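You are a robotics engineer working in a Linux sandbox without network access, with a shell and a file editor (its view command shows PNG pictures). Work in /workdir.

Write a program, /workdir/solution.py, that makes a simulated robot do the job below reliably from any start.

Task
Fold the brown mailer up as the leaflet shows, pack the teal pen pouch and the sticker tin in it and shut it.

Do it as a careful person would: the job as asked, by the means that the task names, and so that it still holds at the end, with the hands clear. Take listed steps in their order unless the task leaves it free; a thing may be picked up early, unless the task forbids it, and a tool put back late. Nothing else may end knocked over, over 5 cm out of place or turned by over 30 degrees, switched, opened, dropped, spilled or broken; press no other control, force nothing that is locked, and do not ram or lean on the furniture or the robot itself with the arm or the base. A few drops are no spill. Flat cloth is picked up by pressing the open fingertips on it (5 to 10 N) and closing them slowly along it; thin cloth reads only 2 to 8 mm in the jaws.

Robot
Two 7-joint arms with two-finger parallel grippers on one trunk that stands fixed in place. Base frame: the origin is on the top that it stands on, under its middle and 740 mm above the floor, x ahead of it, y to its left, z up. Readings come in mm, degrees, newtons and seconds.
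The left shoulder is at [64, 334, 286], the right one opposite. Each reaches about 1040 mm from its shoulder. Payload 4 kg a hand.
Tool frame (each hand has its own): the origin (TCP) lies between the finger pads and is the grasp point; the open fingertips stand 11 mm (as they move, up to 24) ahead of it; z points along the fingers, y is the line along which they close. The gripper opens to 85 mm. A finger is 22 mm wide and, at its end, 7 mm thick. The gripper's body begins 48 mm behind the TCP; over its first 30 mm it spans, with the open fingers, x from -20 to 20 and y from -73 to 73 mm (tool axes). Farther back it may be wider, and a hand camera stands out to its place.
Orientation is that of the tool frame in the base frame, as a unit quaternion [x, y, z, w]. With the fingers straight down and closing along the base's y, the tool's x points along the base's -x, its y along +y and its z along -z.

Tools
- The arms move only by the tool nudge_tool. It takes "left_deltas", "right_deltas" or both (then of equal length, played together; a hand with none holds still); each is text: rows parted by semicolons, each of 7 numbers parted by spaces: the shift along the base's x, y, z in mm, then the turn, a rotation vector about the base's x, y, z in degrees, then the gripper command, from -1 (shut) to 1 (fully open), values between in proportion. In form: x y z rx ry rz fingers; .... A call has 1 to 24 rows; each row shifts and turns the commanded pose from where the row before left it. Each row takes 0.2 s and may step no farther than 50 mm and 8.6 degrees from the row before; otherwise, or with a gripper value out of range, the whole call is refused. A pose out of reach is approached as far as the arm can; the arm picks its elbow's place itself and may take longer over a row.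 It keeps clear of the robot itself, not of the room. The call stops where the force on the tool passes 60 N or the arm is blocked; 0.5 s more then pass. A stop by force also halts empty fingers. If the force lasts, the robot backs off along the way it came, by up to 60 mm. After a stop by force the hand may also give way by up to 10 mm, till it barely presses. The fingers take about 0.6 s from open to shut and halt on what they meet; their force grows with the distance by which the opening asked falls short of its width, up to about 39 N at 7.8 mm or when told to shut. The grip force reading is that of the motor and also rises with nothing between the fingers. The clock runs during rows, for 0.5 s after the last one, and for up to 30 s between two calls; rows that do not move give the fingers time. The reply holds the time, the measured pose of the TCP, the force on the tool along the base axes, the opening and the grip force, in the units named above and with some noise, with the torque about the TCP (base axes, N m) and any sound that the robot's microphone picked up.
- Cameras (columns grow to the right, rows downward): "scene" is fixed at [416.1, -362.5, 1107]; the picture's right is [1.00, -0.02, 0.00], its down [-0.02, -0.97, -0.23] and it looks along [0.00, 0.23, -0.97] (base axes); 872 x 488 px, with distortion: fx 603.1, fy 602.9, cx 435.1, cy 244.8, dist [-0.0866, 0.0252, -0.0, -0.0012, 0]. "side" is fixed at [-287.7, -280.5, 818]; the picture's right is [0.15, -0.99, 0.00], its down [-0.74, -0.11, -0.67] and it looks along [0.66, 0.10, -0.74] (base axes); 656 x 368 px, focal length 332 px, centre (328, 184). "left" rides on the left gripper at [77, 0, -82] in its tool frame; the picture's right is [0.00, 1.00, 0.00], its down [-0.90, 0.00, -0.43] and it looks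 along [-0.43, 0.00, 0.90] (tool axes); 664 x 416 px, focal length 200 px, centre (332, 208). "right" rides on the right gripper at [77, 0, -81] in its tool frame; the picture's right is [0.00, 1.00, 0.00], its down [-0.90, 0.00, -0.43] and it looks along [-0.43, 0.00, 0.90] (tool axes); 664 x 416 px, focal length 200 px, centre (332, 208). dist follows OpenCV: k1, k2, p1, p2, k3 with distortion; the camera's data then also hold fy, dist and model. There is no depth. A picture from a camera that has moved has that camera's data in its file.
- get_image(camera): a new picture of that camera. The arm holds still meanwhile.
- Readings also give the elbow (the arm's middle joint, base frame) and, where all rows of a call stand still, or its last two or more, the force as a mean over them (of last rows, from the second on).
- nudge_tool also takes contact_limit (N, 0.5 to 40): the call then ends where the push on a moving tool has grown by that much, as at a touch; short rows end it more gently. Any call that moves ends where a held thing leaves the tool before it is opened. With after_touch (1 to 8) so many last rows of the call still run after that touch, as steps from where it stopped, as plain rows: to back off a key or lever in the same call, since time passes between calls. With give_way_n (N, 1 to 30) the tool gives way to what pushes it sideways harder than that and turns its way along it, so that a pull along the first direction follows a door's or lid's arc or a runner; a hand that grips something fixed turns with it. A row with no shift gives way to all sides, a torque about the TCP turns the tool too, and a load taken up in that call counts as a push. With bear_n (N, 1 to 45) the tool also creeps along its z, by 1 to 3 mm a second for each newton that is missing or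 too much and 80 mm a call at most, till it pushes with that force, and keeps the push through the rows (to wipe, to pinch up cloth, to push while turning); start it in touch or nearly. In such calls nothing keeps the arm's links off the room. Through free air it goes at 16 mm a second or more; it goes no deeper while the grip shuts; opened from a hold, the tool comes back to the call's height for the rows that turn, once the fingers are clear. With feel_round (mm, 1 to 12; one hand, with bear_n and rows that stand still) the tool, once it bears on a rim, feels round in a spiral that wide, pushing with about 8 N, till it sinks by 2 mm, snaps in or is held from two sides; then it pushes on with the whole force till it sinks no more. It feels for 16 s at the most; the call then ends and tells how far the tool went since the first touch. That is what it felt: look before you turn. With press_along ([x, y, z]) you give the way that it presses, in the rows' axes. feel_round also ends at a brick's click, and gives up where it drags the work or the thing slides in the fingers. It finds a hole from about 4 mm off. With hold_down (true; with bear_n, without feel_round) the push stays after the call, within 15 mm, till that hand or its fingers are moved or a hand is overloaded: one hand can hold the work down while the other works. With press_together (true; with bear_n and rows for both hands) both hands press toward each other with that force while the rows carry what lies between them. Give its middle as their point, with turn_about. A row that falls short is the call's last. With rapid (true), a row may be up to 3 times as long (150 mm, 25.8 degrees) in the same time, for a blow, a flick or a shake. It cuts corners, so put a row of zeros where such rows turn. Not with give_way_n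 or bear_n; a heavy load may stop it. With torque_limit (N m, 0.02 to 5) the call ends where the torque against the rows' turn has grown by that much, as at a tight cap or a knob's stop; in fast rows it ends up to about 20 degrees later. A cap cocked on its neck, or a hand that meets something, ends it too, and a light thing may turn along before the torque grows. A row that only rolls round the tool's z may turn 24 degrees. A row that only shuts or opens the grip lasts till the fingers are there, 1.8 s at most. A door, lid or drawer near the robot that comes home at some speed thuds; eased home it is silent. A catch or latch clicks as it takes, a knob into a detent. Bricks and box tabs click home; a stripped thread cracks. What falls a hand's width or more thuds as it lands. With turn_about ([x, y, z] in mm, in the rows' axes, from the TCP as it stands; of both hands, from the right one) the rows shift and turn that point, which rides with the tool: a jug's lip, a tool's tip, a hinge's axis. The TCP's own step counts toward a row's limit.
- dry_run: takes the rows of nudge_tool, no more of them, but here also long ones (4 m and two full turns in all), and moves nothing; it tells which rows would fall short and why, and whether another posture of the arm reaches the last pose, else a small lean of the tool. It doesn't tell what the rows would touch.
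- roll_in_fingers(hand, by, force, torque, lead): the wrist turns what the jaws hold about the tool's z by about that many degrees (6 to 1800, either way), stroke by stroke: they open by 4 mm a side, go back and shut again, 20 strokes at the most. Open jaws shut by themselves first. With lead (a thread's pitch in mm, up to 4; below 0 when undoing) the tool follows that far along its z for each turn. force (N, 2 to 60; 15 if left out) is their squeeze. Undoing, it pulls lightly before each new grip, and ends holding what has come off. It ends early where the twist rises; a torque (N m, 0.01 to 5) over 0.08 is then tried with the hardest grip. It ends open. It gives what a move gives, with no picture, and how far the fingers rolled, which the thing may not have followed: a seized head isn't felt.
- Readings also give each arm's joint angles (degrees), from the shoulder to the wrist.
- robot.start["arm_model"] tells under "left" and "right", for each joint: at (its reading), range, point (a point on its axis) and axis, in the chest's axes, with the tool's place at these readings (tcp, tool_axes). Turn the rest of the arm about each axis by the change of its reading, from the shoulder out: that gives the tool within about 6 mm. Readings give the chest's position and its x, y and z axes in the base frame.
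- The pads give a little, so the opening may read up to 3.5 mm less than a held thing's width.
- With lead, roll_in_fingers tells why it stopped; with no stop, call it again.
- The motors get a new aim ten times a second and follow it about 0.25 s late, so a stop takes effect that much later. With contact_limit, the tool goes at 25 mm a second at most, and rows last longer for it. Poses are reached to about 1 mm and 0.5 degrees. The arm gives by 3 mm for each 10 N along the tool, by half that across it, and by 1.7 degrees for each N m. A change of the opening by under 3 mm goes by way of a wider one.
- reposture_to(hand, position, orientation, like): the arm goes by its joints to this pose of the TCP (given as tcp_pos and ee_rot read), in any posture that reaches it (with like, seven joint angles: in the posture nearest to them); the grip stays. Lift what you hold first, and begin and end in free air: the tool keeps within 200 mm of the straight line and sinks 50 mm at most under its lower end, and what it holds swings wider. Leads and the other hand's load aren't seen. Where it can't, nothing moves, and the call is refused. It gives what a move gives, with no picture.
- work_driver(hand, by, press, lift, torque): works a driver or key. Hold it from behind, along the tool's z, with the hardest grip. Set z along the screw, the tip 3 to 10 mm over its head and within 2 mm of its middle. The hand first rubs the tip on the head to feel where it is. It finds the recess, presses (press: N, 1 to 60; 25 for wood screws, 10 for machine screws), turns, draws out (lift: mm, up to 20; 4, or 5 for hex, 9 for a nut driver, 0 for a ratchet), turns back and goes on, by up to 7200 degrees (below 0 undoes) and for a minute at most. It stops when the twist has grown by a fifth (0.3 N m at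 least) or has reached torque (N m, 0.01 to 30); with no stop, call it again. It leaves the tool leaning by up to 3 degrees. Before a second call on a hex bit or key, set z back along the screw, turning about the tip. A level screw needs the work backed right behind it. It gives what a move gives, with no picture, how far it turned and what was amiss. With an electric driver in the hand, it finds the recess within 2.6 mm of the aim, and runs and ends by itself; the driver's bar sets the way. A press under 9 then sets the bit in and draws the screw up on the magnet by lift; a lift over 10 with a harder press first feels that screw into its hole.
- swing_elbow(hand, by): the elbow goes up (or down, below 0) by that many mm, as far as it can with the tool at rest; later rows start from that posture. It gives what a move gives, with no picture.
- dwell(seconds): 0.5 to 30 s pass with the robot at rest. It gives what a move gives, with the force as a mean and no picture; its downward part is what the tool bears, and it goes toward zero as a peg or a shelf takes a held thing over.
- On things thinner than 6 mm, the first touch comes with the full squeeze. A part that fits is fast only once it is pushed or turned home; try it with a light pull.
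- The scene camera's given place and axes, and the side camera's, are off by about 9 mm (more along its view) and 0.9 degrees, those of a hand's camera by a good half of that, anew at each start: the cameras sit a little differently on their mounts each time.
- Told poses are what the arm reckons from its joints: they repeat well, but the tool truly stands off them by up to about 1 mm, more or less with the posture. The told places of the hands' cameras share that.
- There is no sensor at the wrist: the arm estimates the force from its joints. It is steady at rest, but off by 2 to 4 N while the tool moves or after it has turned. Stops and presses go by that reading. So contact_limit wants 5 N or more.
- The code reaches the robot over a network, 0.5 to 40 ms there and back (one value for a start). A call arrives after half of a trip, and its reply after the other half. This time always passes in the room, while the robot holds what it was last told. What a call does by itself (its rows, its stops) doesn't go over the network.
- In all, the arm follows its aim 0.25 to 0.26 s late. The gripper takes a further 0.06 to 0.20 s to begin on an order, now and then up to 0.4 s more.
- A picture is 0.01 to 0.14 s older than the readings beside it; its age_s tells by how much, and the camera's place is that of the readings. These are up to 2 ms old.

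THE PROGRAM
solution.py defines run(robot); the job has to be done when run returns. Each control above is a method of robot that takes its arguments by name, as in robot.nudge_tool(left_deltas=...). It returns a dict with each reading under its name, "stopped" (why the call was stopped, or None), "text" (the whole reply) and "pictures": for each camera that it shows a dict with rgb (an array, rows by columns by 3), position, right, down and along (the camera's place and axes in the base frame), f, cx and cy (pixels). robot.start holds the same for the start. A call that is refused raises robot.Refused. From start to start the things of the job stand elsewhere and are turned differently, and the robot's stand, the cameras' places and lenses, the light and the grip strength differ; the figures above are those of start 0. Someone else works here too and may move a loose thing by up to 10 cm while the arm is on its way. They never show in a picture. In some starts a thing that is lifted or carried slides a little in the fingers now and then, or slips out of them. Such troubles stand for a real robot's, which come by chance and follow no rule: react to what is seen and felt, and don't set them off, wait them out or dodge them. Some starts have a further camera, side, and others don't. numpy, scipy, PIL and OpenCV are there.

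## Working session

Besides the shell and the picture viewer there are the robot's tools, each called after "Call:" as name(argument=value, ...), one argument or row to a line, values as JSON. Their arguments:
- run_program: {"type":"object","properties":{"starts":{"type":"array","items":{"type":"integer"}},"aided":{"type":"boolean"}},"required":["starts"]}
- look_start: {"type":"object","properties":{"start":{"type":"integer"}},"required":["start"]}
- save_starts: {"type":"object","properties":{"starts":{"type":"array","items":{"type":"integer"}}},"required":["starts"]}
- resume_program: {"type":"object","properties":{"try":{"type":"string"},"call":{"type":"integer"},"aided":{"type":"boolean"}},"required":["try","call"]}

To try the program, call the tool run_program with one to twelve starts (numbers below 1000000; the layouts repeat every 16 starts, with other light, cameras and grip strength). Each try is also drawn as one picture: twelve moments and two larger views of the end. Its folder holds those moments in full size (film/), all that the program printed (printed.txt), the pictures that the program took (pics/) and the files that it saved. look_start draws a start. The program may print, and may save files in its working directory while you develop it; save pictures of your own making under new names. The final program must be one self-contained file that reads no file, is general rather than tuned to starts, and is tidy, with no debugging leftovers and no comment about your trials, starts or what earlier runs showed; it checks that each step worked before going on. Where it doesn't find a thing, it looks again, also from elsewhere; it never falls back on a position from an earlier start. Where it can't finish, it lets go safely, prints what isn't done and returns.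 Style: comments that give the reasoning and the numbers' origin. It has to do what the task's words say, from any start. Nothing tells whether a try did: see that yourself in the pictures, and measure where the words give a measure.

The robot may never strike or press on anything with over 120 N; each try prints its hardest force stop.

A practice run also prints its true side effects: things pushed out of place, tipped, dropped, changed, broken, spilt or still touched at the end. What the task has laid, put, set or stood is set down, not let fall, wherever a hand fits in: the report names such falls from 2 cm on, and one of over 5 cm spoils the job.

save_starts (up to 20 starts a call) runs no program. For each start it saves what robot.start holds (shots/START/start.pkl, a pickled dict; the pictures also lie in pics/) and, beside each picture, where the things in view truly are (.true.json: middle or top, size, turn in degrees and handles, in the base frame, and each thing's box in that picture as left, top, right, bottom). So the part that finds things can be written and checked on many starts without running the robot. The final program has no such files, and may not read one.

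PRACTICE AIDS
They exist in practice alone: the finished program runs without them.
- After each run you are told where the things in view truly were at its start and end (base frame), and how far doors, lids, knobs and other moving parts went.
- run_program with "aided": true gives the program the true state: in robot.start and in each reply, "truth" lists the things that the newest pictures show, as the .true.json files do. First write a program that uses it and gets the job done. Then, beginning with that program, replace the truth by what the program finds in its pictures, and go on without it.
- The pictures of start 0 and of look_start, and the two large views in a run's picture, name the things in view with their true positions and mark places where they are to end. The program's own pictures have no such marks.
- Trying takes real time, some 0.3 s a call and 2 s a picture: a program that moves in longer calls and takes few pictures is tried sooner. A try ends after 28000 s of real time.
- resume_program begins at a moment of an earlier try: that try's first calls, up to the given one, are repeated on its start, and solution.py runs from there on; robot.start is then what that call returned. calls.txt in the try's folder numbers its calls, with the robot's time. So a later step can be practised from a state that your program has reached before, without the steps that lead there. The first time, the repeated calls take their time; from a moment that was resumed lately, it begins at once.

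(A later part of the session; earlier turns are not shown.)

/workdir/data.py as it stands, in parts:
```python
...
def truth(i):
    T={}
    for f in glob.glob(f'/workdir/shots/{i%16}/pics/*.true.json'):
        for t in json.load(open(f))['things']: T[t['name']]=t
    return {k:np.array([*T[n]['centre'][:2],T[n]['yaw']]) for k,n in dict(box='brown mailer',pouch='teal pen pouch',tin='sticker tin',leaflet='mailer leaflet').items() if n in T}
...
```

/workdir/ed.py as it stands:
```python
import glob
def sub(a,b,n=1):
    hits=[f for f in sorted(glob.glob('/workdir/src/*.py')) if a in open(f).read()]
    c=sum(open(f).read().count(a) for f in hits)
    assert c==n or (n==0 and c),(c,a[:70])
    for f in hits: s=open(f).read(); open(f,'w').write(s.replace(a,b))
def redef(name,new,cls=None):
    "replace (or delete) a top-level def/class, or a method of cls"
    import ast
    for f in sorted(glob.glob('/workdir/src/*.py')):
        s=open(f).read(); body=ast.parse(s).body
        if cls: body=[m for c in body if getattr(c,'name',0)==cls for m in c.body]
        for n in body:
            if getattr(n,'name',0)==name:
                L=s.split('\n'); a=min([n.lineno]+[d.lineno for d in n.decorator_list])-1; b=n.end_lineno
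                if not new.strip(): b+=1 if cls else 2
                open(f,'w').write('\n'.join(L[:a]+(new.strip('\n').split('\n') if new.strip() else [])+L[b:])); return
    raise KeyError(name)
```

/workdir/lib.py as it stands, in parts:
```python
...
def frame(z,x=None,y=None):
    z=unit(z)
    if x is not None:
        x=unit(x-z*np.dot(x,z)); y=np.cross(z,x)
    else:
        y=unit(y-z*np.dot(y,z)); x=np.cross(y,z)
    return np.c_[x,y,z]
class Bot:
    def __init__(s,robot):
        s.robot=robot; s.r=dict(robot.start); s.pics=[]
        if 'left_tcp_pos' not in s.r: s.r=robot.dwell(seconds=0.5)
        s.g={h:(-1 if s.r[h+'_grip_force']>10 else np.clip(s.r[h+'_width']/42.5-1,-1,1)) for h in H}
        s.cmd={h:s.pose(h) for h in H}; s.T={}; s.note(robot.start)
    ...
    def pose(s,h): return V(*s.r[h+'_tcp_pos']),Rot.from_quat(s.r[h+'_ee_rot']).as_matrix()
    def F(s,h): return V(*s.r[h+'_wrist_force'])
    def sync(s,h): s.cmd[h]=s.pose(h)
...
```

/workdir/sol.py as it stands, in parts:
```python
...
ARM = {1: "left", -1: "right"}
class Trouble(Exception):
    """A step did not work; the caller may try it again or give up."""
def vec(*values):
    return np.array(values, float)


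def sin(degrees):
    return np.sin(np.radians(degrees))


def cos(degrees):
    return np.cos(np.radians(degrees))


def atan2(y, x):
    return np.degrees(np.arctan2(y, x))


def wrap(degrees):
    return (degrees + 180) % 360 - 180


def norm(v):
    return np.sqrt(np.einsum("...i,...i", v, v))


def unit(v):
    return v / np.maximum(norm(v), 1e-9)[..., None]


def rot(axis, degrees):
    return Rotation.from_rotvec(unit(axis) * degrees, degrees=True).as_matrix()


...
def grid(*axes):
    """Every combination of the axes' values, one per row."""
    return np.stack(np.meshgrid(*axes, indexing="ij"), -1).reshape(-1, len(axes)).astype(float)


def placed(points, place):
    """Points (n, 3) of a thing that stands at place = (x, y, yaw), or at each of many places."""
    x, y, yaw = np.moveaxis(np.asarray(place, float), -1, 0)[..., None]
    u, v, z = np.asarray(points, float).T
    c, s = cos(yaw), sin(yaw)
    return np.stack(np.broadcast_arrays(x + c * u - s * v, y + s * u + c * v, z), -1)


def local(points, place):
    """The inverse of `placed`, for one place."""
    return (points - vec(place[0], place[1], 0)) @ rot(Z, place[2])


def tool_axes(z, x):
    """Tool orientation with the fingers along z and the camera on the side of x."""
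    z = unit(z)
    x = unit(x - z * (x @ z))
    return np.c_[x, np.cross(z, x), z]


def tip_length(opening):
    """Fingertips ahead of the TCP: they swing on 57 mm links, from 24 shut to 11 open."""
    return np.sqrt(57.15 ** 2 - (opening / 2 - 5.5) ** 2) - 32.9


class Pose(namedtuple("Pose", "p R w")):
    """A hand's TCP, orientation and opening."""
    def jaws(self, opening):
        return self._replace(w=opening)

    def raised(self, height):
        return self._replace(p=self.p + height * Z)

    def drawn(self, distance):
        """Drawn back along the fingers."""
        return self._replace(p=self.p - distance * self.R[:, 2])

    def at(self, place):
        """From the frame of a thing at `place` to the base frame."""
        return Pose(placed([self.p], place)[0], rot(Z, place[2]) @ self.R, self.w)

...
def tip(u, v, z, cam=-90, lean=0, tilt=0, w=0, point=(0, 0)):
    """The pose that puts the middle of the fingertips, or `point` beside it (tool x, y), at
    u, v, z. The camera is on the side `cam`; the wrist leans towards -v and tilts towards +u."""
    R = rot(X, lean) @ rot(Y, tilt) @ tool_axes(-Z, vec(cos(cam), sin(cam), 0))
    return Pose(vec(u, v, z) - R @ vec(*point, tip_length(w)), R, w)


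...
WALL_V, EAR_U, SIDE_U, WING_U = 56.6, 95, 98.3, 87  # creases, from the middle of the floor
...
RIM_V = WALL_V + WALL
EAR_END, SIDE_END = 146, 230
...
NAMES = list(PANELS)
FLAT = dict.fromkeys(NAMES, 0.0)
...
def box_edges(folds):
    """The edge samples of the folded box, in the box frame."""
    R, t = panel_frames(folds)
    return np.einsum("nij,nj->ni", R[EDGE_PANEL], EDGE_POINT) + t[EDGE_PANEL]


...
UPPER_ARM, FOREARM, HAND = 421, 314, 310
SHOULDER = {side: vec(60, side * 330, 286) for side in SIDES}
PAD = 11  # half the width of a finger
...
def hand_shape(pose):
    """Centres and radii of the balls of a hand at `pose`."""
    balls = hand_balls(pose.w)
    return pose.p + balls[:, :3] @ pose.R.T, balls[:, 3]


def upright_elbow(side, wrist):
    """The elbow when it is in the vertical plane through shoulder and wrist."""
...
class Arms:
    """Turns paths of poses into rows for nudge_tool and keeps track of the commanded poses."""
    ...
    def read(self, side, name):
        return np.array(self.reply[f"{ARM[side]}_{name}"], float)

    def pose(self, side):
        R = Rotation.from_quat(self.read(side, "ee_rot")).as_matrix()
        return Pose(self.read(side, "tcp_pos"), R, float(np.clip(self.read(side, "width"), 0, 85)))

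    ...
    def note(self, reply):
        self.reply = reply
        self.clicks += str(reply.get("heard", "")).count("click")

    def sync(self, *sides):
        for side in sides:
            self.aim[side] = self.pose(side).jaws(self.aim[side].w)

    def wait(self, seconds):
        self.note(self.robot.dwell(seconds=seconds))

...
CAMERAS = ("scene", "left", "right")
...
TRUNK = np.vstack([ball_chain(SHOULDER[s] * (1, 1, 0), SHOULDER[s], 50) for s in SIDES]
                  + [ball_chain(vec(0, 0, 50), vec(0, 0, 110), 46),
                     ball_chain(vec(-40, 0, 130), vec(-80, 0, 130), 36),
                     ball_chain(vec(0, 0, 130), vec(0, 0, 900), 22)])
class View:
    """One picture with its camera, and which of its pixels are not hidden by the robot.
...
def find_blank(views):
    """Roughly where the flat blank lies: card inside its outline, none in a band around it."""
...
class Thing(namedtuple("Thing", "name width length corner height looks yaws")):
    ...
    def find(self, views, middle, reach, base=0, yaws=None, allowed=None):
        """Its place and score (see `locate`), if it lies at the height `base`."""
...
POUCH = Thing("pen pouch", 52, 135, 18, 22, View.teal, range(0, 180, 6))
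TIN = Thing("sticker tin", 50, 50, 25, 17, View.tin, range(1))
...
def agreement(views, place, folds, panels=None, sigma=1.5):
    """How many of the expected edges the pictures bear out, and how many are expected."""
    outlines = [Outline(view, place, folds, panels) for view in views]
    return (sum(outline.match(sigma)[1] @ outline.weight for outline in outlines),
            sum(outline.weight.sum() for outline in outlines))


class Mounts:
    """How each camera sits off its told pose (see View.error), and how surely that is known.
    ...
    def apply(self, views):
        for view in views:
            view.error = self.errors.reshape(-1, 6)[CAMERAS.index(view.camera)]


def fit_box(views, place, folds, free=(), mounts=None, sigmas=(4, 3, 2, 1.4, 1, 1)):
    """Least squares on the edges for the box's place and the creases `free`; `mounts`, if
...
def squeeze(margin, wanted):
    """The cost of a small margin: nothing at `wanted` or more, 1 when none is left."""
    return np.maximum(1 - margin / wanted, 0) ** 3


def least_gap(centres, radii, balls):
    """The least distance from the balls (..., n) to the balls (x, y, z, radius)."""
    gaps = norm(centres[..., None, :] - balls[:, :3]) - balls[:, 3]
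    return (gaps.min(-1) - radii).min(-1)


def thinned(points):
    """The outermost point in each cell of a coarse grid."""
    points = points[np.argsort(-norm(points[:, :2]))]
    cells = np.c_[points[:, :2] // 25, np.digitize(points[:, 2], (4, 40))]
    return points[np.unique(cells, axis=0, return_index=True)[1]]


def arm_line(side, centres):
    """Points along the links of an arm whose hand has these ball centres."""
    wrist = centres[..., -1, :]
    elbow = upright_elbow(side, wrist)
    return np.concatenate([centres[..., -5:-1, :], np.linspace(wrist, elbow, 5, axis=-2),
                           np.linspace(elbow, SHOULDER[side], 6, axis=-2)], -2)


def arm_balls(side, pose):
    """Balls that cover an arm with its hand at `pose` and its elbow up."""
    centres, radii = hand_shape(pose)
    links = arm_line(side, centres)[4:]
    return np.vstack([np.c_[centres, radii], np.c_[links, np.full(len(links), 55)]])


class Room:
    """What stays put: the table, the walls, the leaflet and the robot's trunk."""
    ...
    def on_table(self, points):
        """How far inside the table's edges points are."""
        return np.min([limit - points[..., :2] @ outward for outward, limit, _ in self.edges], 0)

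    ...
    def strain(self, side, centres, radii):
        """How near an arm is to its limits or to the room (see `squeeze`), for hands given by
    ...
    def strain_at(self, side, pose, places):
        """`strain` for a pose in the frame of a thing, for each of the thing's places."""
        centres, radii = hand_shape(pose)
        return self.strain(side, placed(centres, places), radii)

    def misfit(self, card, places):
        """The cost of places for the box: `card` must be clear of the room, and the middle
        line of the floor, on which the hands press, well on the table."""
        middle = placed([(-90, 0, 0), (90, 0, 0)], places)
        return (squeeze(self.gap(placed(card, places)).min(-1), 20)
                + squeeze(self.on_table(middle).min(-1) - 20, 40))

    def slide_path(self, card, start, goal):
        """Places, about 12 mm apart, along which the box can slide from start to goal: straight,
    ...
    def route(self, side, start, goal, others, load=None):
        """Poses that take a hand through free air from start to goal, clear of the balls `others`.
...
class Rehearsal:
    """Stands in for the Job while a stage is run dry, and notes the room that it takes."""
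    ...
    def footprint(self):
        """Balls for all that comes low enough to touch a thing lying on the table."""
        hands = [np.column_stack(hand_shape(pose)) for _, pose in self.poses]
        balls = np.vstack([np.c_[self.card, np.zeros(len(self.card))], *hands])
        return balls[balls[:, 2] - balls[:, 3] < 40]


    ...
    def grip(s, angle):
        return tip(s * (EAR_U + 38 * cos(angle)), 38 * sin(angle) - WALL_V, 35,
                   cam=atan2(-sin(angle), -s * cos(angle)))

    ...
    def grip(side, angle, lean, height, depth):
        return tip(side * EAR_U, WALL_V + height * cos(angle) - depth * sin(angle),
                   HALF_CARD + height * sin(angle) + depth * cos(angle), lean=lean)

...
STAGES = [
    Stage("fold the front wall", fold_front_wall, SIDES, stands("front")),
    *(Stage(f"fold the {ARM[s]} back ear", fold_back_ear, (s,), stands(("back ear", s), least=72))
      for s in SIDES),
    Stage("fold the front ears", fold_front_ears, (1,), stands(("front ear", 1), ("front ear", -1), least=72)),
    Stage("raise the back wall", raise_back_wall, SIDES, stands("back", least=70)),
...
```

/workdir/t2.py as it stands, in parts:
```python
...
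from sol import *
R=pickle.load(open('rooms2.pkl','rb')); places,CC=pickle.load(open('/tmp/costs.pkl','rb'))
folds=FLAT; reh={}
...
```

```bash
cd /workdir && cat > src/70_job.py <<'E'
# ---------------------------------------------------------------------------- the job

# Places where the box may be worked: in reach of both arms, with its lid towards the robot.
PLACES = grid(np.arange(180, 561, 12), np.arange(-300, 301, 20), np.arange(40, 141, 10))
SLIDE_COST = 0.25  # what moving the box counts against a strained arm (see `squeeze`)
TRIES = 4


def apart(a, b):
    """How far two places are from each other; a degree moves a box's corner by about 2 mm."""
    return norm((a - b)[..., :2]) + 2 * abs(wrap((a - b)[..., 2]))


def box_holds(folds):
    """Ways to take hold of the box to slide it, each {side: (pose before, pose holding)}."""
    if folds["front"] > 70:
        grips = [tip(u, -WALL_V, 35, cam=cam, tilt=tilt)
                 for u in (-30, 30) for cam in (0, 180) for tilt in (-20, 0, 20)]
        return [{side: (grip.jaws(34), grip)} for side in SIDES for grip in grips]

    def clamp(spot, out, facing, lean):
        """Shut fingers that press 2.5 mm (5 N) into the edge at `spot`, leaning along it."""
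        R = rot(out, lean) @ tool_axes(-Z, facing * out)
        return tuple(Pose(spot + (PAD + gap) * out + abs(lean) / 15 * Z, R, 0).drawn(tip_length(0))
                     for gap in (7, -2.5))

    # The flat blank offers nothing to pinch, so two hands clamp it between opposite edges.
    edges = [(vec(u, v, 0), vec(-u, v, 0)) for u, v in ((EAR_END, -80), (EAR_END, 80), (SIDE_END, 0))]
    edges += [(vec(u, 286, 0), vec(u, -RIM_V, 0)) for u in (-45, 45)]
    return [{side: clamp(a, unit(a - b), facing_a, lean_a), -side: clamp(b, unit(b - a), facing_b, lean_b)}
            for a, b in edges for side in SIDES
            for facing_a, facing_b, lean_a, lean_b in grid(SIDES, SIDES, (-20, 0, 20), (-20, 0, 20))]


def grasps(thing, shifts, leans):
    """Grasps across a thing, in its own frame. The fingertips stay 5 mm over its bottom."""
    return [tip(0, shift, 8 + 5 * abs(sin(lean)), lean=lean, w=thing.width)
            for shift, lean in grid(shifts, leans)]


class Job:
    """Knows where everything is and lends the stages its hands and eyes."""

    def __init__(self, robot):
        self.robot, self.arms = robot, Arms(robot)
        self.mounts, self.colours = Mounts(), {}
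        self.room = self.place = None
        self.folds, self.things, self.packed = dict(FLAT), {}, {}
        self.todo = list(STAGES)
        self.rehearsals, self.costs = {}, {}

    # ------------------------------------------------------------------------ looking

    def robot_balls(self):
        return np.vstack([TRUNK, *map(self.arms.balls, SIDES)])

    def views_of(self, pictures, robot_balls):
        views = [View(camera, pictures[camera], robot_balls, self.colours.get(camera))
                 for camera in CAMERAS]
        self.colours = {view.camera: view.table_colour for view in views}
        self.mounts.apply(views)
        return views

    def look(self):
        pictures = {camera: self.robot.get_image(camera=camera)["pictures"][camera] for camera in CAMERAS}
        return self.views_of(pictures, self.robot_balls())

    def survey(self):
        """Look over the table from high up; the start's pictures fill in what the arms hide."""
        at_start = self.robot_balls()

        def high(side):
            out = (self.arms.aim[side].p - SHOULDER[side])[:2]
            return self.arms.aim[side]._replace(p=vec(*SHOULDER[side][:2] + out * min(1, 520 / norm(out)), 380))

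        self.arms.move({side: [high(side)] for side in SIDES})
        for side in sorted(SIDES, key=lambda s: s * self.arms.aim[s].p[1]):
            self.arms.reposture(side, tip(380, side * 260, 390, cam=0, w=85))
        views = self.look() + self.views_of(self.robot.start["pictures"], at_start)
        place, score = find_blank(views)
        self.place, _ = fit_box(views, place, FLAT, (), self.mounts, (8, 6, 4, 3, 2, 1.4, 1, 1))
        self.room = Room(views)
        for thing in (POUCH, TIN):
            self.things[thing], score = thing.find(views, vec(300, 0), 900, allowed=self.free_table)

    def free_table(self, points):
        return (self.room.on_table(points) > 0) & (self.room.gap(points + 10 * Z) > 35)

    def measure(self):
        self.place, self.folds = fit_box(self.look(), self.place, self.folds)

    def sight(self, thing, place, base):
        return thing.find(self.look(), place, 130, base)[0]

    # ------------------------------------------------------------------------ getting about

    def clutter(self, but=None):
        """Balls that cover the box and the things on the table."""
        edges = placed(box_edges(self.folds)[::2], self.place)
        balls = [np.c_[edges, np.full(len(edges), 4)]]
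        for thing, place in self.things.items():
            if thing is not but:
                balls.append(np.c_[placed(thing.balls()[:, :3], place), thing.balls()[:, 3]])
        return np.vstack(balls)

    def travel(self, side, goal, held=None, grasp=None):
        """Take a hand through free air to a pose in the base frame."""
        self.arms.sync(side)
        load = None
        if held:
            load = np.c_[(held.balls()[:, :3] - grasp.p) @ grasp.R, held.balls()[:, 3]]
        others = np.vstack([self.clutter(held), self.arms.balls(-side)])
        self.arms.move({side: self.room.route(side, self.arms.aim[side], goal, others, load)})
        self.arms.raise_elbow(side)

    def make_way(self, side, poses, wanted):
        """Move an arm aside unless it is `wanted` clear of the other one at all these poses."""
        needed = np.vstack([arm_balls(-side, pose) for pose in poses])

        def gap(balls):
            return least_gap(balls[:, :3], balls[:, 3], needed)

        def cost(pose):
            return (self.room.strain(side, *hand_shape(pose)) + 3 * squeeze(gap(arm_balls(side, pose)), 60)
                    + norm(hand_shape(pose)[0] - hand_shape(self.arms.aim[side])[0]).max() / 1000)

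        if gap(self.arms.balls(side)) < wanted:
            spots = [tip(*SHOULDER[side][:2] + far * vec(cos(a), sin(a)), 260, cam=a, w=40)
                     for far, a in grid((320, 420), np.arange(-120, 121, 15))]
            self.travel(side, min(spots, key=cost))

    def go(self, goals):
        """Take one or both hands to poses in the base frame, the one whose goal is free first."""
        def gap(side):
            balls = arm_balls(side, goals[side])
            return least_gap(balls[:, :3], balls[:, 3], self.arms.balls(-side))

        first, *second = sorted(goals, key=gap, reverse=True)
        if second:
            self.make_way(-first, [goals[first]], 5)
        for side in (first, *second):
            self.travel(side, goals[side])

    # ------------------------------------------------------------------------ for the stages

    def reach(self, poses):
        """Go to poses near the box and look again, since it may have been moved meanwhile."""
        before = self.place
        self.go({side: pose.at(before) for side, pose in poses.items()})
        self.measure()
        if apart(self.place, before) > 20:
            raise Trouble("the box is not where it was")

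    def move(self, paths, step=40, turn=8):
        self.arms.move({side: [pose.at(self.place) for pose in poses] for side, poses in paths.items()},
                       step, turn)

    def press(self, side, pose, depth):
        """Come down on `pose` and aim `depth` below it; the arm presses with about 3 N a mm."""
        height = max(12, self.arms.aim[side].p[2] - pose.p[2])
        self.move({side: [pose.raised(height), pose.raised(12)]})
        self.move({side: [pose.raised(-depth)]}, step=4)

    def pinch(self, poses, opening):
        self.move({side: [pose.jaws(opening)] for side, pose in poses.items()})
        self.move({side: [pose.jaws(0)] for side, pose in poses.items()})
        if not all(1.2 < self.arms.read(side, "width") < 13 for side in poses):
            raise Trouble("the fingers missed the card")

    def let_go(self, sides):
        self.arms.sync(*sides)
        opened = {side: self.arms.aim[side].jaws(min(85, self.arms.pose(side).w + 24)) for side in sides}
        self.arms.move({side: [pose] for side, pose in opened.items()})
        self.arms.move({side: [pose.drawn(70)] for side, pose in opened.items()})

    def expect(self, folds):
        self.folds.update(folds)

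    # ------------------------------------------------------------------------ pouch and tin

    def best_transfer(self, thing, options, targets, base, penalty=0):
        """The cost, hand, grasp and target of the easiest way to take a thing to a target."""
        sources = self.things[thing] + grid([0], [0], np.arange(0, 360, thing.symmetry))
        clutter = self.clutter(thing)
        clutter = clutter[clutter[:, 2] > 5]
        found = []
        for grasp in options:
            centres, radii = hand_shape(grasp.jaws(thing.width + 20))
            crowding = squeeze(least_gap(placed(centres, sources), radii, clutter), 15) if len(clutter) else 0
            awkward = (1 + grasp.R[2, 2]) + abs(grasp.p[1]) / 200
            for side in SIDES:
                take = self.room.strain(side, placed(centres, sources), radii) + crowding
                put = self.room.strain_at(side, grasp.raised(base), targets) + penalty
                found.append((take.min() + put.min() + awkward, side, grasp, sources[take.argmin()],
                              targets[put.argmin()]))
        return min(found, key=lambda option: option[0])

    def transfer(self, thing, side, grasp, source, target, base):
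        """Pick a thing up and set it down at `target`, on the table or `base` high in the box."""
        over_source = grasp.jaws(thing.width + 20).raised(70)
        over_target = grasp.raised(85 if base else 15)
        self.make_way(-side, [over_source.at(source + k * (target - source)) for k in np.linspace(0, 1, 5)]
                      + [grasp.at(source), grasp.at(target)], 25)
        self.travel(side, over_source.at(source))
        seen = self.things[thing] = self.sight(thing, source, 0)
        seen[2] -= thing.symmetry * round((seen[2] - source[2]) / thing.symmetry)
        if apart(seen, source) > 25:
            raise Trouble(f"the {thing.name} is not where it was")
        self.arms.move({side: [over_source.at(seen), over_source.raised(-70).at(seen)]}, step=20)
        self.arms.move({side: [grasp.jaws(0).at(seen)]})
        self.arms.move({side: [grasp.jaws(0).raised(15).at(seen)]}, step=8)
        self.check_held(thing, side)
        # Over the box the hand keeps to the front, away from the lid, until it is nearly in.
        aside = vec(*25 * rot(Z, self.place[2])[:2, 1], 0) * (base > 0)
        self.travel(side, over_target.jaws(0).at(target - aside), thing, grasp)
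        self.check_held(thing, side)
        self.sight(thing, target - aside, over_target.p[2] - grasp.p[2])
        down = [grasp.raised(66).at(target - 0.6 * aside), grasp.raised(40).at(target)] if base else []
        self.arms.move({side: [pose.jaws(0) for pose in down + [grasp.raised(base - 0.5).at(target)]]}, step=8)
        self.check_held(thing, side)
        released = grasp.jaws(thing.width + 8)
        self.arms.move({side: [released.raised(base).at(target)]})
        self.arms.move({side: [released.raised(base + 30).at(target), released.raised(70).at(target),
                               released.raised(90).at(target - aside)]}, step=15)
        self.things[thing] = target

    def check_held(self, thing, side):
        if abs(self.arms.read(side, "width") - thing.width) > 7:
            raise Trouble(f"the {thing.name} is not in the fingers")

    def best_parking(self, thing, keep_clear):
        """Like `best_transfer`, to a handy spot on the table that is clear of these balls."""
        spots = grid(np.arange(-100, 700, 35), np.arange(-750, 751, 35), np.arange(0, 360, 30))
        spots = spots[self.room.on_table(spots) > 50]
        spots = spots[norm((spots - self.things[thing])[:, :2]) < 450]
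        others = np.vstack([keep_clear, self.clutter(thing)])
        centres, radius = placed(thing.balls()[:, :3], spots), thing.width / 2
        gap = np.min([(norm(centres[..., :2] - ball[:2]) - ball[3]).min(-1) for ball in others], 0)
        handy = np.min([self.room.strain_at(side, tip(0, 0, 8, cam=cam, w=70), spots)
                        for side in SIDES for cam in (90, -90)], 0)
        penalty = (3 * squeeze(gap - radius - 10, 30) + squeeze(self.room.gap(centres).min(-1) - radius, 40)
                   + squeeze(self.room.on_table(centres).min(-1) - radius, 40) + 2 * handy
                   + norm((spots - self.things[thing])[:, :2]) / 1000)
        best = np.argsort(penalty)[:600]
        room = (thing.length - thing.width) * 0.42
        return self.best_transfer(thing, grasps(thing, np.unique([-room, 0, room]), range(-45, 31, 15)),
                                  spots[best], 0, penalty[best])

    def pack(self, thing, base, turns):
        """Set a thing down in the middle of the box; by way of a handier spot if need be."""
        targets = np.array([(*placed([2 * Y], self.place)[0, :2], self.place[2] + turn) for turn in turns])
        options = grasps(thing, [0], thing.leans)
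        cost, *how = self.best_transfer(thing, options, targets, base)
        if cost > 0.7:
            self.transfer(thing, *self.best_parking(thing, np.zeros((0, 4)))[1:], 0)
            cost, *how = self.best_transfer(thing, options, targets, base)
        self.transfer(thing, *how, base)
        self.packed[thing] = self.things.pop(thing)

    # ------------------------------------------------------------------------ the box's place

    def rehearse(self):
        folds = FLAT
        for stage in STAGES:
            for side in stage.sides:
                rehearsal = self.rehearsals[stage, side] = Rehearsal(stage, side, folds)
                self.costs[stage, side] = rehearsal.cost(self.room, PLACES)
            folds = rehearsal.folds

    def plan(self):
        """The place and the leading hand for each stage still to do, with the least strain and
        the fewest moves of the box in all. The box's present place is the last candidate."""
        places = np.vstack([PLACES, self.place])
        tables, ahead = [], 0
        for stage in self.todo[::-1]:
            costs = np.array([np.r_[self.costs[stage, side],
                                    self.rehearsals[stage, side].cost(self.room, places[-1:])]
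                              for side in stage.sides]) + ahead
            slide = np.inf if stage is STAGES[-1] else SLIDE_COST  # a half shut box offers no hold
            tables.insert(0, (stage, costs, slide))
            ahead = np.minimum(costs.min(0), costs.min() + slide)
        plan, here = [], len(places) - 1
        for stage, costs, slide in tables:
            extra = slide + apart(places, places[here]) / 2000
            extra[here] = 0
            side, here = np.unravel_index((costs + extra).argmin(), costs.shape)
            plan.append((stage, stage.sides[side], places[here]))
        return plan

    def slide(self, goal):
        """Slide the box to a place, taking a new hold whenever the last one runs out of room."""
        for _ in range(6):
            if apart(self.place, goal) < 8:
                return
            path = self.room.slide_path(thinned(box_edges(self.folds)), self.place, goal)

            def extent(hold):
                cost = sum(self.room.strain_at(side, poses[1], path) for side, poses in hold.items())
                if len(hold) == 2:
                    left, right = (arm_line(side, placed(hand_shape(hold[side][1])[0], path)) for side in SIDES)
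                    cost += squeeze(norm(left[:, None] - right[:, :, None]).min((1, 2)) - 110, 50)
                cost = np.maximum.accumulate(cost)
                worth = np.arange(len(path)) / len(path) - cost + 0.3 * (np.arange(len(path)) == len(path) - 1)
                worth[0] = -np.inf
                return worth.max(), worth.argmax()

            hold = max(box_holds(self.folds), key=extent)
            path = path[:extent(hold)[1] + 1]
            self.make_way_for(hold, path)
            self.reach({side: before.raised(70) for side, (before, _) in hold.items()})
            self.move({side: [before.raised(70), before.raised(10), before] for side, (before, _) in hold.items()})
            self.move({side: [holding] for side, (_, holding) in hold.items()}, step=3)
            self.arms.move({side: [holding.at(place) for place in path[1:]] for side, (_, holding) in hold.items()})
            self.place = path[-1]
            self.move({side: [before] for side, (before, _) in hold.items()}, step=5)
            self.move({side: [before.raised(90)] for side, (before, _) in hold.items()})
            self.measure()
        raise Trouble("the box does not slide to its place")

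    def make_way_for(self, hold, path):
        if len(hold) == 1:
            (side, poses), = hold.items()
            self.make_way(-side, [poses[0].at(place) for place in path[::-3]] + [poses[0].at(path[0])], 25)

    def prepare(self):
        """Clear the room that the work will take and slide the box to the next stage's place.
        Returns the hand that leads in that stage."""
        plan = self.plan()
        _, side, goal = plan[0]
        card = thinned(box_edges(self.folds))
        swept = [np.c_[placed(card, place), np.full(len(card), 30)]
                 for place in self.room.slide_path(card, self.place, goal)[1::3] if apart(self.place, goal) >= 8]
        for stage, lead, place in plan:
            balls = self.rehearsals[stage, lead].footprint()
            swept.append(np.c_[placed(balls[:, :3], place), balls[:, 3]])
        swept = np.unique(np.round(np.vstack(swept) / (8, 8, 1000, 8)) * 8, axis=0)
        for thing, place in list(self.things.items()):
            if least_gap(placed(thing.balls()[:, :3], place), thing.width / 2, swept) < 8:
                self.transfer(thing, *self.best_parking(thing, swept)[1:], 0)
        self.slide(goal)
        return side

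    def work(self):
        self.survey()
        self.rehearse()
        while self.todo:
            stage = self.todo[0]
            for _ in range(TRIES):
                if stage.done(self):
                    break
                try:
                    stage.work(self, self.prepare())
                except Trouble as trouble:
                    print(f"{stage.name}: {trouble}")
                    self.let_go(SIDES)
                self.measure()
            if not stage.done(self):
                raise Trouble(f"could not {stage.name}")
            self.todo.pop(0)


def run(robot):
    job = Job(robot)
    try:
        job.work()
    except (Trouble, robot.Refused) as trouble:
        print(f"Stopped: {trouble}. Not done: {', '.join(stage.name for stage in job.todo)}.")
E
python3 - <<'E'
import ed
ed.sub('''"name width length corner height looks yaws")''','''"name width length corner height looks yaws symmetry leans")''')
ed.sub('View.teal, range(0, 180, 6))','View.teal, range(0, 180, 6), 180, (-25, -12, 0, 12, 22))')
ed.sub('View.tin, range(1))','View.tin, range(1), 10, (0, 12, 25))')
ed.sub('''    def reposture(self''','''    def raise_elbow(self, side):
        """Near its joints' limits an arm swings its elbow out sideways, where walls may be."""
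        sag = upright_elbow(side, self.pose(side).drawn(HAND).p)[2] - self.read(side, "elbow")[2]
        if sag > 30:
            self.note(self.robot.swing_elbow(hand=ARM[side], by=float(sag)))

    def reposture(self''')
E
cat > h_aided.py <<'E'


import sys,pickle,time,traceback
sys.path.insert(0,'/workdir')
np.set_printoptions(precision=1,suppress=True,linewidth=190)
TN={'front':'front wall','back':'back wall','lid':'lid','tuck':'tuck flap'}
for s_,n_ in ((1,'right'),(-1,'left')):
    for a_,b_ in {'front ear':'front ear','back ear':'back ear','wing':'lid wing','outer':'outer wall','top':'wall top','inner':'inner wall'}.items(): TN[a_,s_]=n_+' '+b_
REF={'back wall':(0,56.6),'front wall':(0,-56.6),'left outer wall':(-98.3,0),'right outer wall':(98.3,0)}
def short(n): return n if isinstance(n,str) else ''.join(w[0] for w in n[0].split())+'+-'[n[1]<0]
def true_place(T):
    t=T['brown mailer']
    A=np.array([(0,0)]+[REF[k] for k in REF if k in T])@[1,1j]; B=np.array([t['centre'][:2]]+[T[k]['pivot'][:2] for k in REF if k in T])@[1,1j]
    r=((B-B.mean())*np.conj(A-A.mean())).sum()+3300*np.exp(1j*np.radians(t['yaw'])); r/=abs(r); c=B.mean()-r*A.mean(); return np.array([c.real,c.imag,np.degrees(np.angle(r))])
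class Spy:
    "logs calls and collects truth"
    def __init__(s,robot): s.r=robot; s.start=robot.start; s.Refused=robot.Refused; s.T={}; s.n=0; s.f=open('log.txt','w'); s.job=None; s.pics={}
    def __getattr__(s,name):
        def call(**kw):
            r=getattr(s.r,name)(**kw); s.n+=1
            if name=='get_image':
                for t in r.get('truth',[]): s.T[t['name'].replace('brown mailer ','')]=t
                p=dict(r['pictures'][kw['camera']]); p['rgb']=cv2.imencode('.png',p['rgb'],[cv2.IMWRITE_PNG_COMPRESSION,1])[1]; s.pics[kw['camera']]=p
            else:
                fr=[f for f in traceback.extract_stack()[:-1] if f.name not in('move','send','work','run','call','wait')and 'solution' in f.filename]
                line='%d %.0fs %s'%(s.n,r['clock'],'>'.join(f.name for f in fr[-2:])+(' '+name if name!='nudge_tool' else ''))
                pl=s.job.place if s.job.place is not None else np.zeros(3)
                for sd,h in ARM.items():
                    R=Rotation.from_quat(r[h+'_ee_rot']).as_matrix(); p=np.array(r[h+'_tcp_pos'])+R[:,2]*tip_length(min(85,r[h+'_width']))
                    line+=' %s%s[%.0f %.0f %.0f] F[%.0f %.0f %.0f] w%.0f'%(h[0],'*' if h+'_deltas' in kw else '',*local(p,pl),*(np.array(r[h+'_wrist_force'])@rot(Z,pl[2])),r[h+'_width'])
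                for k,v in r.items():
                    if v and not(k in('text','clock','truth','pictures') or k.startswith(('left_','right_','chest')) or 'joints allow' in k or 'so far' in k): line+=' | %s: %s'%(k[:40],str(v)[:110])
                s.log(line)
            return r
        return call
    def log(s,*a): print(*a,file=s.f,flush=True)
class Dev(Job):
    looks=0
    def look(self):
        self.robot.T={}; views=Job.look(self); self.looks+=1
        rec=dict(pictures=dict(self.robot.pics),reply={k:v for k,v in self.arms.reply.items() if k not in('pictures','truth')},T=self.robot.T,place=self.place,folds=dict(self.folds),errors=self.mounts.errors,colours=self.colours,n=self.robot.n,
                 by='>'.join(f.name for f in traceback.extract_stack()[-4:-1]),stage=self.todo[0].name if self.todo else 'end')
        pickle.dump(rec,open('look%02d.pkl'%self.looks,'wb')); return views
    def measure(self):
        self.look(); T=self.robot.T; old=dict(self.folds); before=self.place
        if 'brown mailer' in T: self.place=true_place(T)
        for k,n in TN.items():
            if n in T: self.folds[k]=T[n]['now']
        last=getattr(self,'last',FLAT); self.last=dict(self.folds)
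        self.robot.log('LOOK',self.looks,self.place,'d',self.place-before,'tilt',T.get('brown mailer',{}).get('tilt'),' '.join('%s=%.0f'%(short(k),self.folds[k]) for k in NAMES if abs(self.folds[k]-last[k])>1.5))
    def sight(self,thing,place,base):
        got=Job.sight(self,thing,place,base); t=self.robot.T.get({POUCH:'teal pen pouch',TIN:'sticker tin'}[thing])
        self.robot.log('SIGHT',self.looks,thing.name,'expected',place,base,'seen',got,'true',t and (t['centre'],t['yaw'],t['tilt'])); return got
    def prepare(self):
        st=self.todo[0]; self.robot.log('=====',st.name); self.tries=getattr(self,'tries',[])+[st.name]
        if self.tries.count(st.name)>2: raise SystemError('third try')
        pickle.dump((self.robot.n,{k:v for k,v in vars(self).items() if k in('colours','place','folds')},vars(self.room),vars(self.mounts),{t.name:p for t,p in self.things.items()},{t.name:p for t,p in self.packed.items()},len(self.todo)),open('state%03d.pkl'%self.robot.n,'wb'))
        return Job.prepare(self)
    def plan(self):
        p=Job.plan(self); self.robot.log('PLAN',' '.join('%+d'%s+(str(q.astype(int)) if i==0 or apart(q,p[i-1][2])>0 else '') for i,(_,s,q) in enumerate(p))); return p
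    def transfer(self,thing,side,grasp,source,target,base):
        self.robot.log('TRANSFER',thing.name,side,grasp.p,grasp.R[:,2],source,target,base); Job.transfer(self,thing,side,grasp,source,target,base)
def run(robot):
    spy=Spy(robot); job=spy.job=Dev(spy)
    try: job.work(); print('DONE',job.arms.reply['clock'])
    except Exception as e: print('FAIL',job.todo[0].name,spy.n,repr(e)); spy.log(traceback.format_exc())
E
./mk h_aided.py; cat > fake.py <<'E'
"kinematic fake robot: checks the logic of the planner offline"
from data import *
from sol import *
import sol,time,sys
class Fake:
    Refused=KeyError
    def __init__(s):
        s.P={sd:tip(380,sd*260,390,cam=0,w=85) for sd in SIDES}; s.t=0; s.job=None; s.start=s.reply(); s.worst={}
    def reply(s):
        r=dict(stopped=None,clock=s.t,heard='click')
        for sd,h in ARM.items():
            p=s.P[sd]; r.update({h+'_tcp_pos':p.p,h+'_ee_rot':Rotation.from_matrix(p.R).as_quat(),h+'_width':max(p.w,3),h+'_elbow':upright_elbow(sd,p.drawn(HAND).p),h+'_wrist_force':0*Z})
        return r
    def dwell(s,seconds): s.t+=seconds; return s.reply()
    def nudge_tool(s,**kw):
        import traceback; who='>'.join([f.name for f in traceback.extract_stack()[:-1] if f.name not in('move','send','work','go','<module>')][-3:])
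        rows={sd:[list(map(float,l.split())) for l in kw[h+'_deltas'].split(';')] for sd,h in ARM.items() if h+'_deltas' in kw}
        for rr in zip(*rows.values()):
            for sd,r in zip(rows,rr):
                r=np.array(r); assert norm(r[:3])<=50 and norm(r[3:6])<=8.6; p=s.P[sd]; s.P[sd]=Pose(p.p+r[:3],rot(r[3:6],norm(r[3:6]))@p.R,(r[6]+1)*42.5)
                st=s.job.room.strain(sd,*hand_shape(s.P[sd]))
                if st>.7: s.worst['strain '+who]=max(round(st,1),s.worst.get('strain '+who,0))
            a,b=(arm_balls(sd,s.P[sd]) for sd in SIDES); g=least_gap(a[:,:3],a[:,3],b); s.t+=.2
            if g<0: s.worst['gap '+who]=min(round(g),s.worst.get('gap '+who,0))
        s.t+=.5; return s.reply()
class J(Job):
    def survey(s): pass
    def measure(s,*a): pass
    def sight(s,thing,place,base): return place.copy()
    def check_held(s,*a): pass
    def transfer(s,thing,side,grasp,source,target,base):
        print('  T',thing.name[-5:],side,'y%.0f lean%.0f'%(grasp.p[1],atan2(grasp.R[1,2],-grasp.R[2,2])),source.astype(int),target.astype(int),end=''); Job.transfer(s,thing,side,grasp,source,target,base)
    def make_way_for(s,hold,path): print('  S',len(s.todo),list(hold),path[-1].astype(int),end=''); Job.make_way_for(s,hold,path)
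R=pickle.load(open('rooms2.pkl','rb'))
for i in map(int,sys.argv[1:]):
    t=time.time(); f=Fake(); j=f.job=J(f); T=truth(i); j.room=R[i][0]; j.place=T['box']; j.things={POUCH:T['pouch'],TIN:T['tin']}; print('==',i,end='')
    try: j.work()
    except Trouble as e: print('TROUBLE',e)
    print('\n   %.0fs sim, %.0fs cpu'%(f.t,time.time()-t),{k:float(v) for k,v in f.worst.items()})
E
export OMP_NUM_THREADS=1; timeout 500 python3 fake.py 4 0
```

```text
== 4  T r tin -1 y-5 lean15 [101 224  18] [180 300  30]  S 12 [1, -1] [240 -40  60]Traceback (most recent call last):
  File "/workdir/fake.py", line 37, in <module>
    try: j.work()
         ~~~~~~^^
  File "/workdir/sol.py", line 1572, in work
    stage.work(self, self.prepare())
    ~~~~~~~~~~^^^^^^^^^^^^^^^^^^^^^^
  File "/workdir/sol.py", line 999, in fold_front_wall
    job.wait(SET_TIME)
    ^^^^^^^^
AttributeError: 'J' object has no attribute 'wait'
```

```bash
cd /workdir && python3 - <<'E'
import ed
ed.sub('''    def expect(self, folds):
        self.folds.update(folds)
''','''    def wait(self, seconds):
        self.arms.wait(seconds)

    def expect(self, folds):
        self.folds.update(folds)
''')
E
./mk h_aided.py; wc -l src/*; export OMP_NUM_THREADS=1; timeout 550 python3 fake.py 4 0 2 8 > /tmp/a & timeout 550 python3 fake.py 14 7 9 12 >/tmp/b; wait; cat /tmp/a /tmp/b
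```

```text
  125 src/10_base.py
   99 src/20_blank.py
  137 src/30_arms.py
  228 src/40_vision.py
  163 src/45_track.py
  204 src/50_plan.py
  264 src/60_stages.py
  370 src/70_job.py
 1590 total
== 4  T r tin -1 y-5 lean15 [101 224  18] [180 300  30]  S 12 [1, -1] [240 -40  60]  S 11 [1] [336   0  90]  T pouch -1 y-4 lean12 [ 267 -419   74] [334   0 180]  T r tin -1 y0 lean0 [180 300  30] [334   0  90]
   430s sim, 22s cpu {'gap fold_back_ear': -4.0, 'strain transfer>make_way>travel': 1.0, 'strain fold_wings>let_go': 2.3, 'strain fold_wings': 0.9}
== 0  S 12 [1, -1] [ 420 -200   80]  S 7 [1] [ 324 -220  100]  T pouch 1 y-8 lean22 [  18 -120   90] [ 322 -220  190]  T r tin -1 y-9 lean25 [822 -46 269] [ 322 -220  100]
   422s sim, 22s cpu {'gap fold_back_ear': -4.0, 'strain fold_wings>let_go': 3.9, 'strain fold_wings': 1.4, 'gap shut_lid>reach>travel': -5.0, 'gap shut_lid': 0.0}
== 2  T pouch 1 y0 lean0 [652 155  64] [670 160 180]  T r tin -1 y-0 lean0 [ 17 133 137] [-65 125  90]  S 12 [-1, 1] [320 218 168]  S 12 [-1, 1] [408 220 100]  T pouch 1 y0 lean0 [670 160 180] [406 219 190]  T r tin -1 y0 lean0 [-65 125  90] [406 219 100]  S 2 [1] [348 140  80]
   455s sim, 24s cpu {'strain prepare>slide': 0.9, 'gap fold_back_ear': -4.0, 'strain raise_back_wall>let_go': 1.0, 'strain transfer>transfer>travel': 0.7, 'strain fold_wings>let_go': 3.9}
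== 8  T pouch 1 y40 lean-15 [ 155 -310    9] [   5 -225   60]  T r tin -1 y-0 lean0 [ 214  342 -158] [-65 300 240]  S 11 [1] [276 -40  80]  S 10 [1] [288  60  90]  S 8 [1] [252  40  50]  S 6 [1] [264 -20 100]  T pouch 1 y-4 lean12 [   5 -225  240] [262 -20  10]  T r tin -1 y0 lean0 [-65 300 240] [262 -20 100]
   502s sim, 19s cpu {'gap transfer>make_way>travel': -19.0, 'gap transfer>transfer>travel': -68.0, 'strain transfer>transfer>travel': 15.3, 'gap prepare>transfer>transfer': -50.0, 'gap slide>reach>travel': -26.0, 'gap fold_back_ear': -4.0, 'gap pack>transfer>transfer': -3.0}
== 14  T r tin 1 y-5 lean15 [  37 -133  -52] [ 320 -365  150]  S 12 [1, -1] [149  58 166]  S 12 [1, -1] [180  40 140]  S 11 [1] [324 -40 100]  T r tin -1 y-5 lean15 [ 320 -365  150] [ 530 -120    0]  S 9 [1] [ 372 -160  110]  S 6 [1] [ 372 -160  140]  T pouch 1 y-4 lean12 [ 72 545 164] [ 370 -161   50]  T r tin 1 y0 lean0 [ 530 -120    0] [ 370 -161  140]  S 2 [1] [ 312 -160   90]
   542s sim, 32s cpu {'gap transfer>transfer>travel': -6.0, 'gap prepare>transfer>transfer': -9.0, 'strain slide>reach>travel': 18.4, 'gap slide>reach>travel': -2.0, 'strain fold_front_wall>reach>travel': 0.8, 'gap fold_front_wall>reach>travel': -50.0, 'gap fold_front_wall>press': -16.0, 'gap fold_front_wall>lift_flap': -16.0, 'gap fold_front_wall': -17.0, 'gap make_way_for>make_way>travel': -76.0, 'gap fold_back_ear': -4.0, 'strain crease_tuck': 0.9, 'strain fold_wings>let_go': 19.8, 'strain fold_wings': 2.2}
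== 7  S 12 [1, -1] [264 -40  70]  S 10 [1] [288  60  90]  S 8 [1] [252  40  50]  S 6 [1] [264 -20 100]  T pouch 1 y0 lean0 [   8 -208  254] [262 -20  10]  T r tin -1 y-4 lean12 [226 372  25] [262 -20 100]
   453s sim, 17s cpu {'gap fold_back_ear': -4.0}
== 9  T r tin -1 y-0 lean0 [109  46  69] [-30 160  90]  S 12 [1, -1] [312 -40 100]  S 8 [1] [276 -40 130]  S 7 [1] [324 -40  90]  T pouch -1 y0 lean0 [ 206 -594   34] [322 -40 180]  T r tin -1 y0 lean0 [-30 160  90] [322 -40  90]
   458s sim, 18s cpu {'gap fold_back_ear': -4.0, 'strain fold_wings>let_go': 2.2}
== 12  T r tin 1 y-5 lean15 [254 371 100] [320 510  30]  S 12 [1, -1] [252 100 120]  S 11 [1] [336   0  90]  T pouch 1 y0 lean0 [ 200 -290   11] [334   0   0]  T r tin 1 y0 lean0 [320 510  30] [334   0  90]
   436s sim, 17s cpu {'gap fold_back_ear': -4.0, 'strain fold_wings>let_go': 2.3, 'strain fold_wings': 0.9}
```

```bash
cd /workdir && python3 - <<'E'
import ed
ed.sub('''        return (squeeze(reach - 245, 60) + squeeze(730 - reach, 50) + squeeze(117 - bend, 10)
                + squeeze(bend, 20) + squeeze(170 - roll, 30)
''','''        links = np.linspace(SHOULDER[side][:2], wrist[..., :2], 10)  # as seen from above
        return (squeeze(reach - 245, 60) + squeeze(730 - reach, 50) + squeeze(117 - bend, 10)
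                + squeeze(bend, 20) + squeeze(170 - roll, 30) + squeeze(norm(links).min(0) - 80, 30)
                + squeeze(norm(links - SHOULDER[-side][:2]).min(0) - 130, 120)
''')
ed.sub('''def arm_balls(side''','''def crossing(poses, places):
    """The cost of the two arms coming near each other, with their hands at {side: pose}."""
    left, right = (arm_line(side, placed(hand_shape(poses[side])[0], places)) for side in SIDES)
    distance = norm(left[:, :, None] - right[:, None])
    distance[:, :5, :5] = np.inf  # the hands' own gap doesn't depend on the place
    return squeeze(distance.min((1, 2)) - 105, 30)


def arm_balls(side''')
ed.sub('''                    left, right = (arm_line(side, placed(hand_shape(hold[side][1])[0], path)) for side in SIDES)
                    cost += squeeze(norm(left[:, None] - right[:, :, None]).min((1, 2)) - 110, 50)
''','''                    cost += crossing({side: poses[1] for side, poses in hold.items()}, path)
''')
ed.redef('Rehearsal','''
class Rehearsal:
    """Stands in for the Job while a stage is run dry, and notes the room that it takes."""

    def __init__(self, stage, side, folds):
        self.folds = dict(folds)
        self.hands, self.poses, self.pairs = {}, [], []
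        self.card = thinned(box_edges(folds))
        stage.work(self, side)

    def move(self, paths, **_):
        for side, poses in paths.items():
            self.hands[side] = poses[-1]
            for pose in poses[::-1]:
                if not any(s == side and norm(hand_shape(pose)[0] - hand_shape(known)[0]).max() < 25
                           for s, known in self.poses):
                    self.poses.append((side, pose))

    def reach(self, poses, *_):
        self.move({side: [pose] for side, pose in poses.items()})
        self.wait()

    pinch = reach

    def press(self, side, pose, _):
        self.move({side: [pose]})

    def let_go(self, sides, distance=70):
        self.move({side: [self.hands[side].drawn(distance)] for side in sides})

    def wait(self, *_):
        self.pairs.append(dict(self.hands))

    pack = wait

    def expect(self, folds):
        before = dict(self.folds)
        for part in (0.1, 0.5, 1):
            self.folds.update({name: before[name] + part * (folds[name] - before[name]) for name in folds})
            self.card = thinned(np.vstack([self.card, box_edges(self.folds)]))

    def cost(self, room, places):
        """The stage's cost for each place of the box; facing the robot squarely is preferred."""
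        if len(places) > 500:  # in parts, to save memory
            return np.concatenate([self.cost(room, part) for part in np.array_split(places, 2)])
        cost = room.misfit(self.card, places) + (wrap(places[:, 2] - 90) / 150) ** 2
        fit = cost < 3
        cost[fit] += np.max([room.strain_at(side, pose, places[fit]) for side, pose in self.poses]
                            + [crossing(pair, places[fit]) for pair in self.pairs], 0)
        return np.where(fit, cost, 1000)

    def footprint(self):
        """Balls for all that comes low enough to touch a thing lying on the table."""
        hands = [np.column_stack(hand_shape(pose)) for _, pose in self.poses]
        balls = np.vstack([np.c_[self.card, np.zeros(len(self.card))], *hands])
        return balls[balls[:, 2] - balls[:, 3] < 40]
''')
ed.redef('plan','''
    def plan(self):
        """The leading hand and the place for each stage still to do, with the least strain and
        the least sliding in all. The box's present place is the last candidate."""
        costs = [np.array([np.r_[self.costs[stage, side],
                                 self.rehearsals[stage, side].cost(self.room, self.place[None])]
                           for side in stage.sides]) for stage in self.todo]
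        # Only places that are among the best for some run of stages are worth comparing.
        sums = np.cumsum([0 * costs[0][0]] + [cost.min(0) for cost in costs], 0)
        worthy = np.unique([np.r_[np.argsort(sums[last] - sums[first])[:30], len(PLACES)]
                            for last in range(len(sums)) for first in range(last)])
        places = np.vstack([PLACES, self.place])[worthy]
        distance = apart(places[:, None], places)
        choices, ahead = [], 0
        for stage, cost in zip(self.todo[::-1], costs[::-1]):
            slide = 1e6 if stage is STAGES[-1] else SLIDE_COST  # a half shut box offers no hold
            total = slide * (distance > 0) + distance / 2000 + cost[:, worthy].min(0) + ahead
            choices.insert(0, total.argmin(1))
            ahead = total.min(1)
        plan, here = [], -1
        for stage, cost, choice in zip(self.todo, costs, choices):
            here = choice[here]
            plan.append((stage, stage.sides[cost[:, worthy[here]].argmin()], places[here]))
        return plan
''','Job')
ed.sub('''    job.let_go([s])
    job.move({s: [tip(s * 150, -70''','''    job.let_go([s], 45)
    job.move({s: [tip(s * 150, -70''')
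ed.sub('''    job.let_go([-s])
    job.move({-s: [tip(-s * 130, -140''','''    job.let_go([-s], 45)
    job.move({-s: [tip(-s * 130, -140''')
E
./mk h_aided.py; cat runs/026*/printed.txt | cut -c1-160 | head; cat > t2.py <<'E'
from data import *
from sol import *
import kin
r=Rehearsal(STAGES[-2],-1,FLAT); room=pickle.load(open('rooms2.pkl','rb'))[4][0]
for side,p in r.poses:
    q=p.at((336,0,90)); st=room.strain(side,*hand_shape(q))
    if st>.05:
        w=q.drawn(HAND).p; print(side,p.p,p.R[:,2],'%.2f'%st,'reach %.0f'%norm(w-SHOULDER[side]),'bend %.0f'%np.degrees(np.arccos(unit(w-upright_elbow(side,w))@q.R[:,2])))
E
python3 t2.py
```

```text
box 349.0 0.0 91.1
   >> right hand out of reach, approached as far as the arm can : row 2 (row 2: joint 6 at its end (1 is at the shoulder); short by 21.0 mm and 0.0 degrees)
STOP right hand out of reach, approached as far as the arm can
free rlw=91 llw=88 rwt=92 lwt=88 lfe=90 rfe=90 liw=91 riw=87 row=90 low=90 rbe=90 lbe=90 tf=30 lid=52 fw=87 350,0,2 y91 t0 
on r[-29.5  -0.9 118.7] F[-1  6 11] w0 m42 sw-7 rlw=92 lid=55 bw=86 353,1,2 y93 t0 
free rlw=88 tf=27 lid=56 354,0,2 y93 t0 
out tf=30
72 r[-30.3 -17.8  88.8] F[ 2 -3  1] w0 m43 sw-7 lid=77 356,-1,2 y94 t0 
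rel lid=59
box 356.4 -1.2 93.8
-1 [-86.2 -76.1 122.4] [-0.   0.8 -0.5] 0.45 reach 662 bend 115
1 [ 86.2 -76.1 122.4] [ 0.   0.8 -0.5] 0.45 reach 662 bend 115
```

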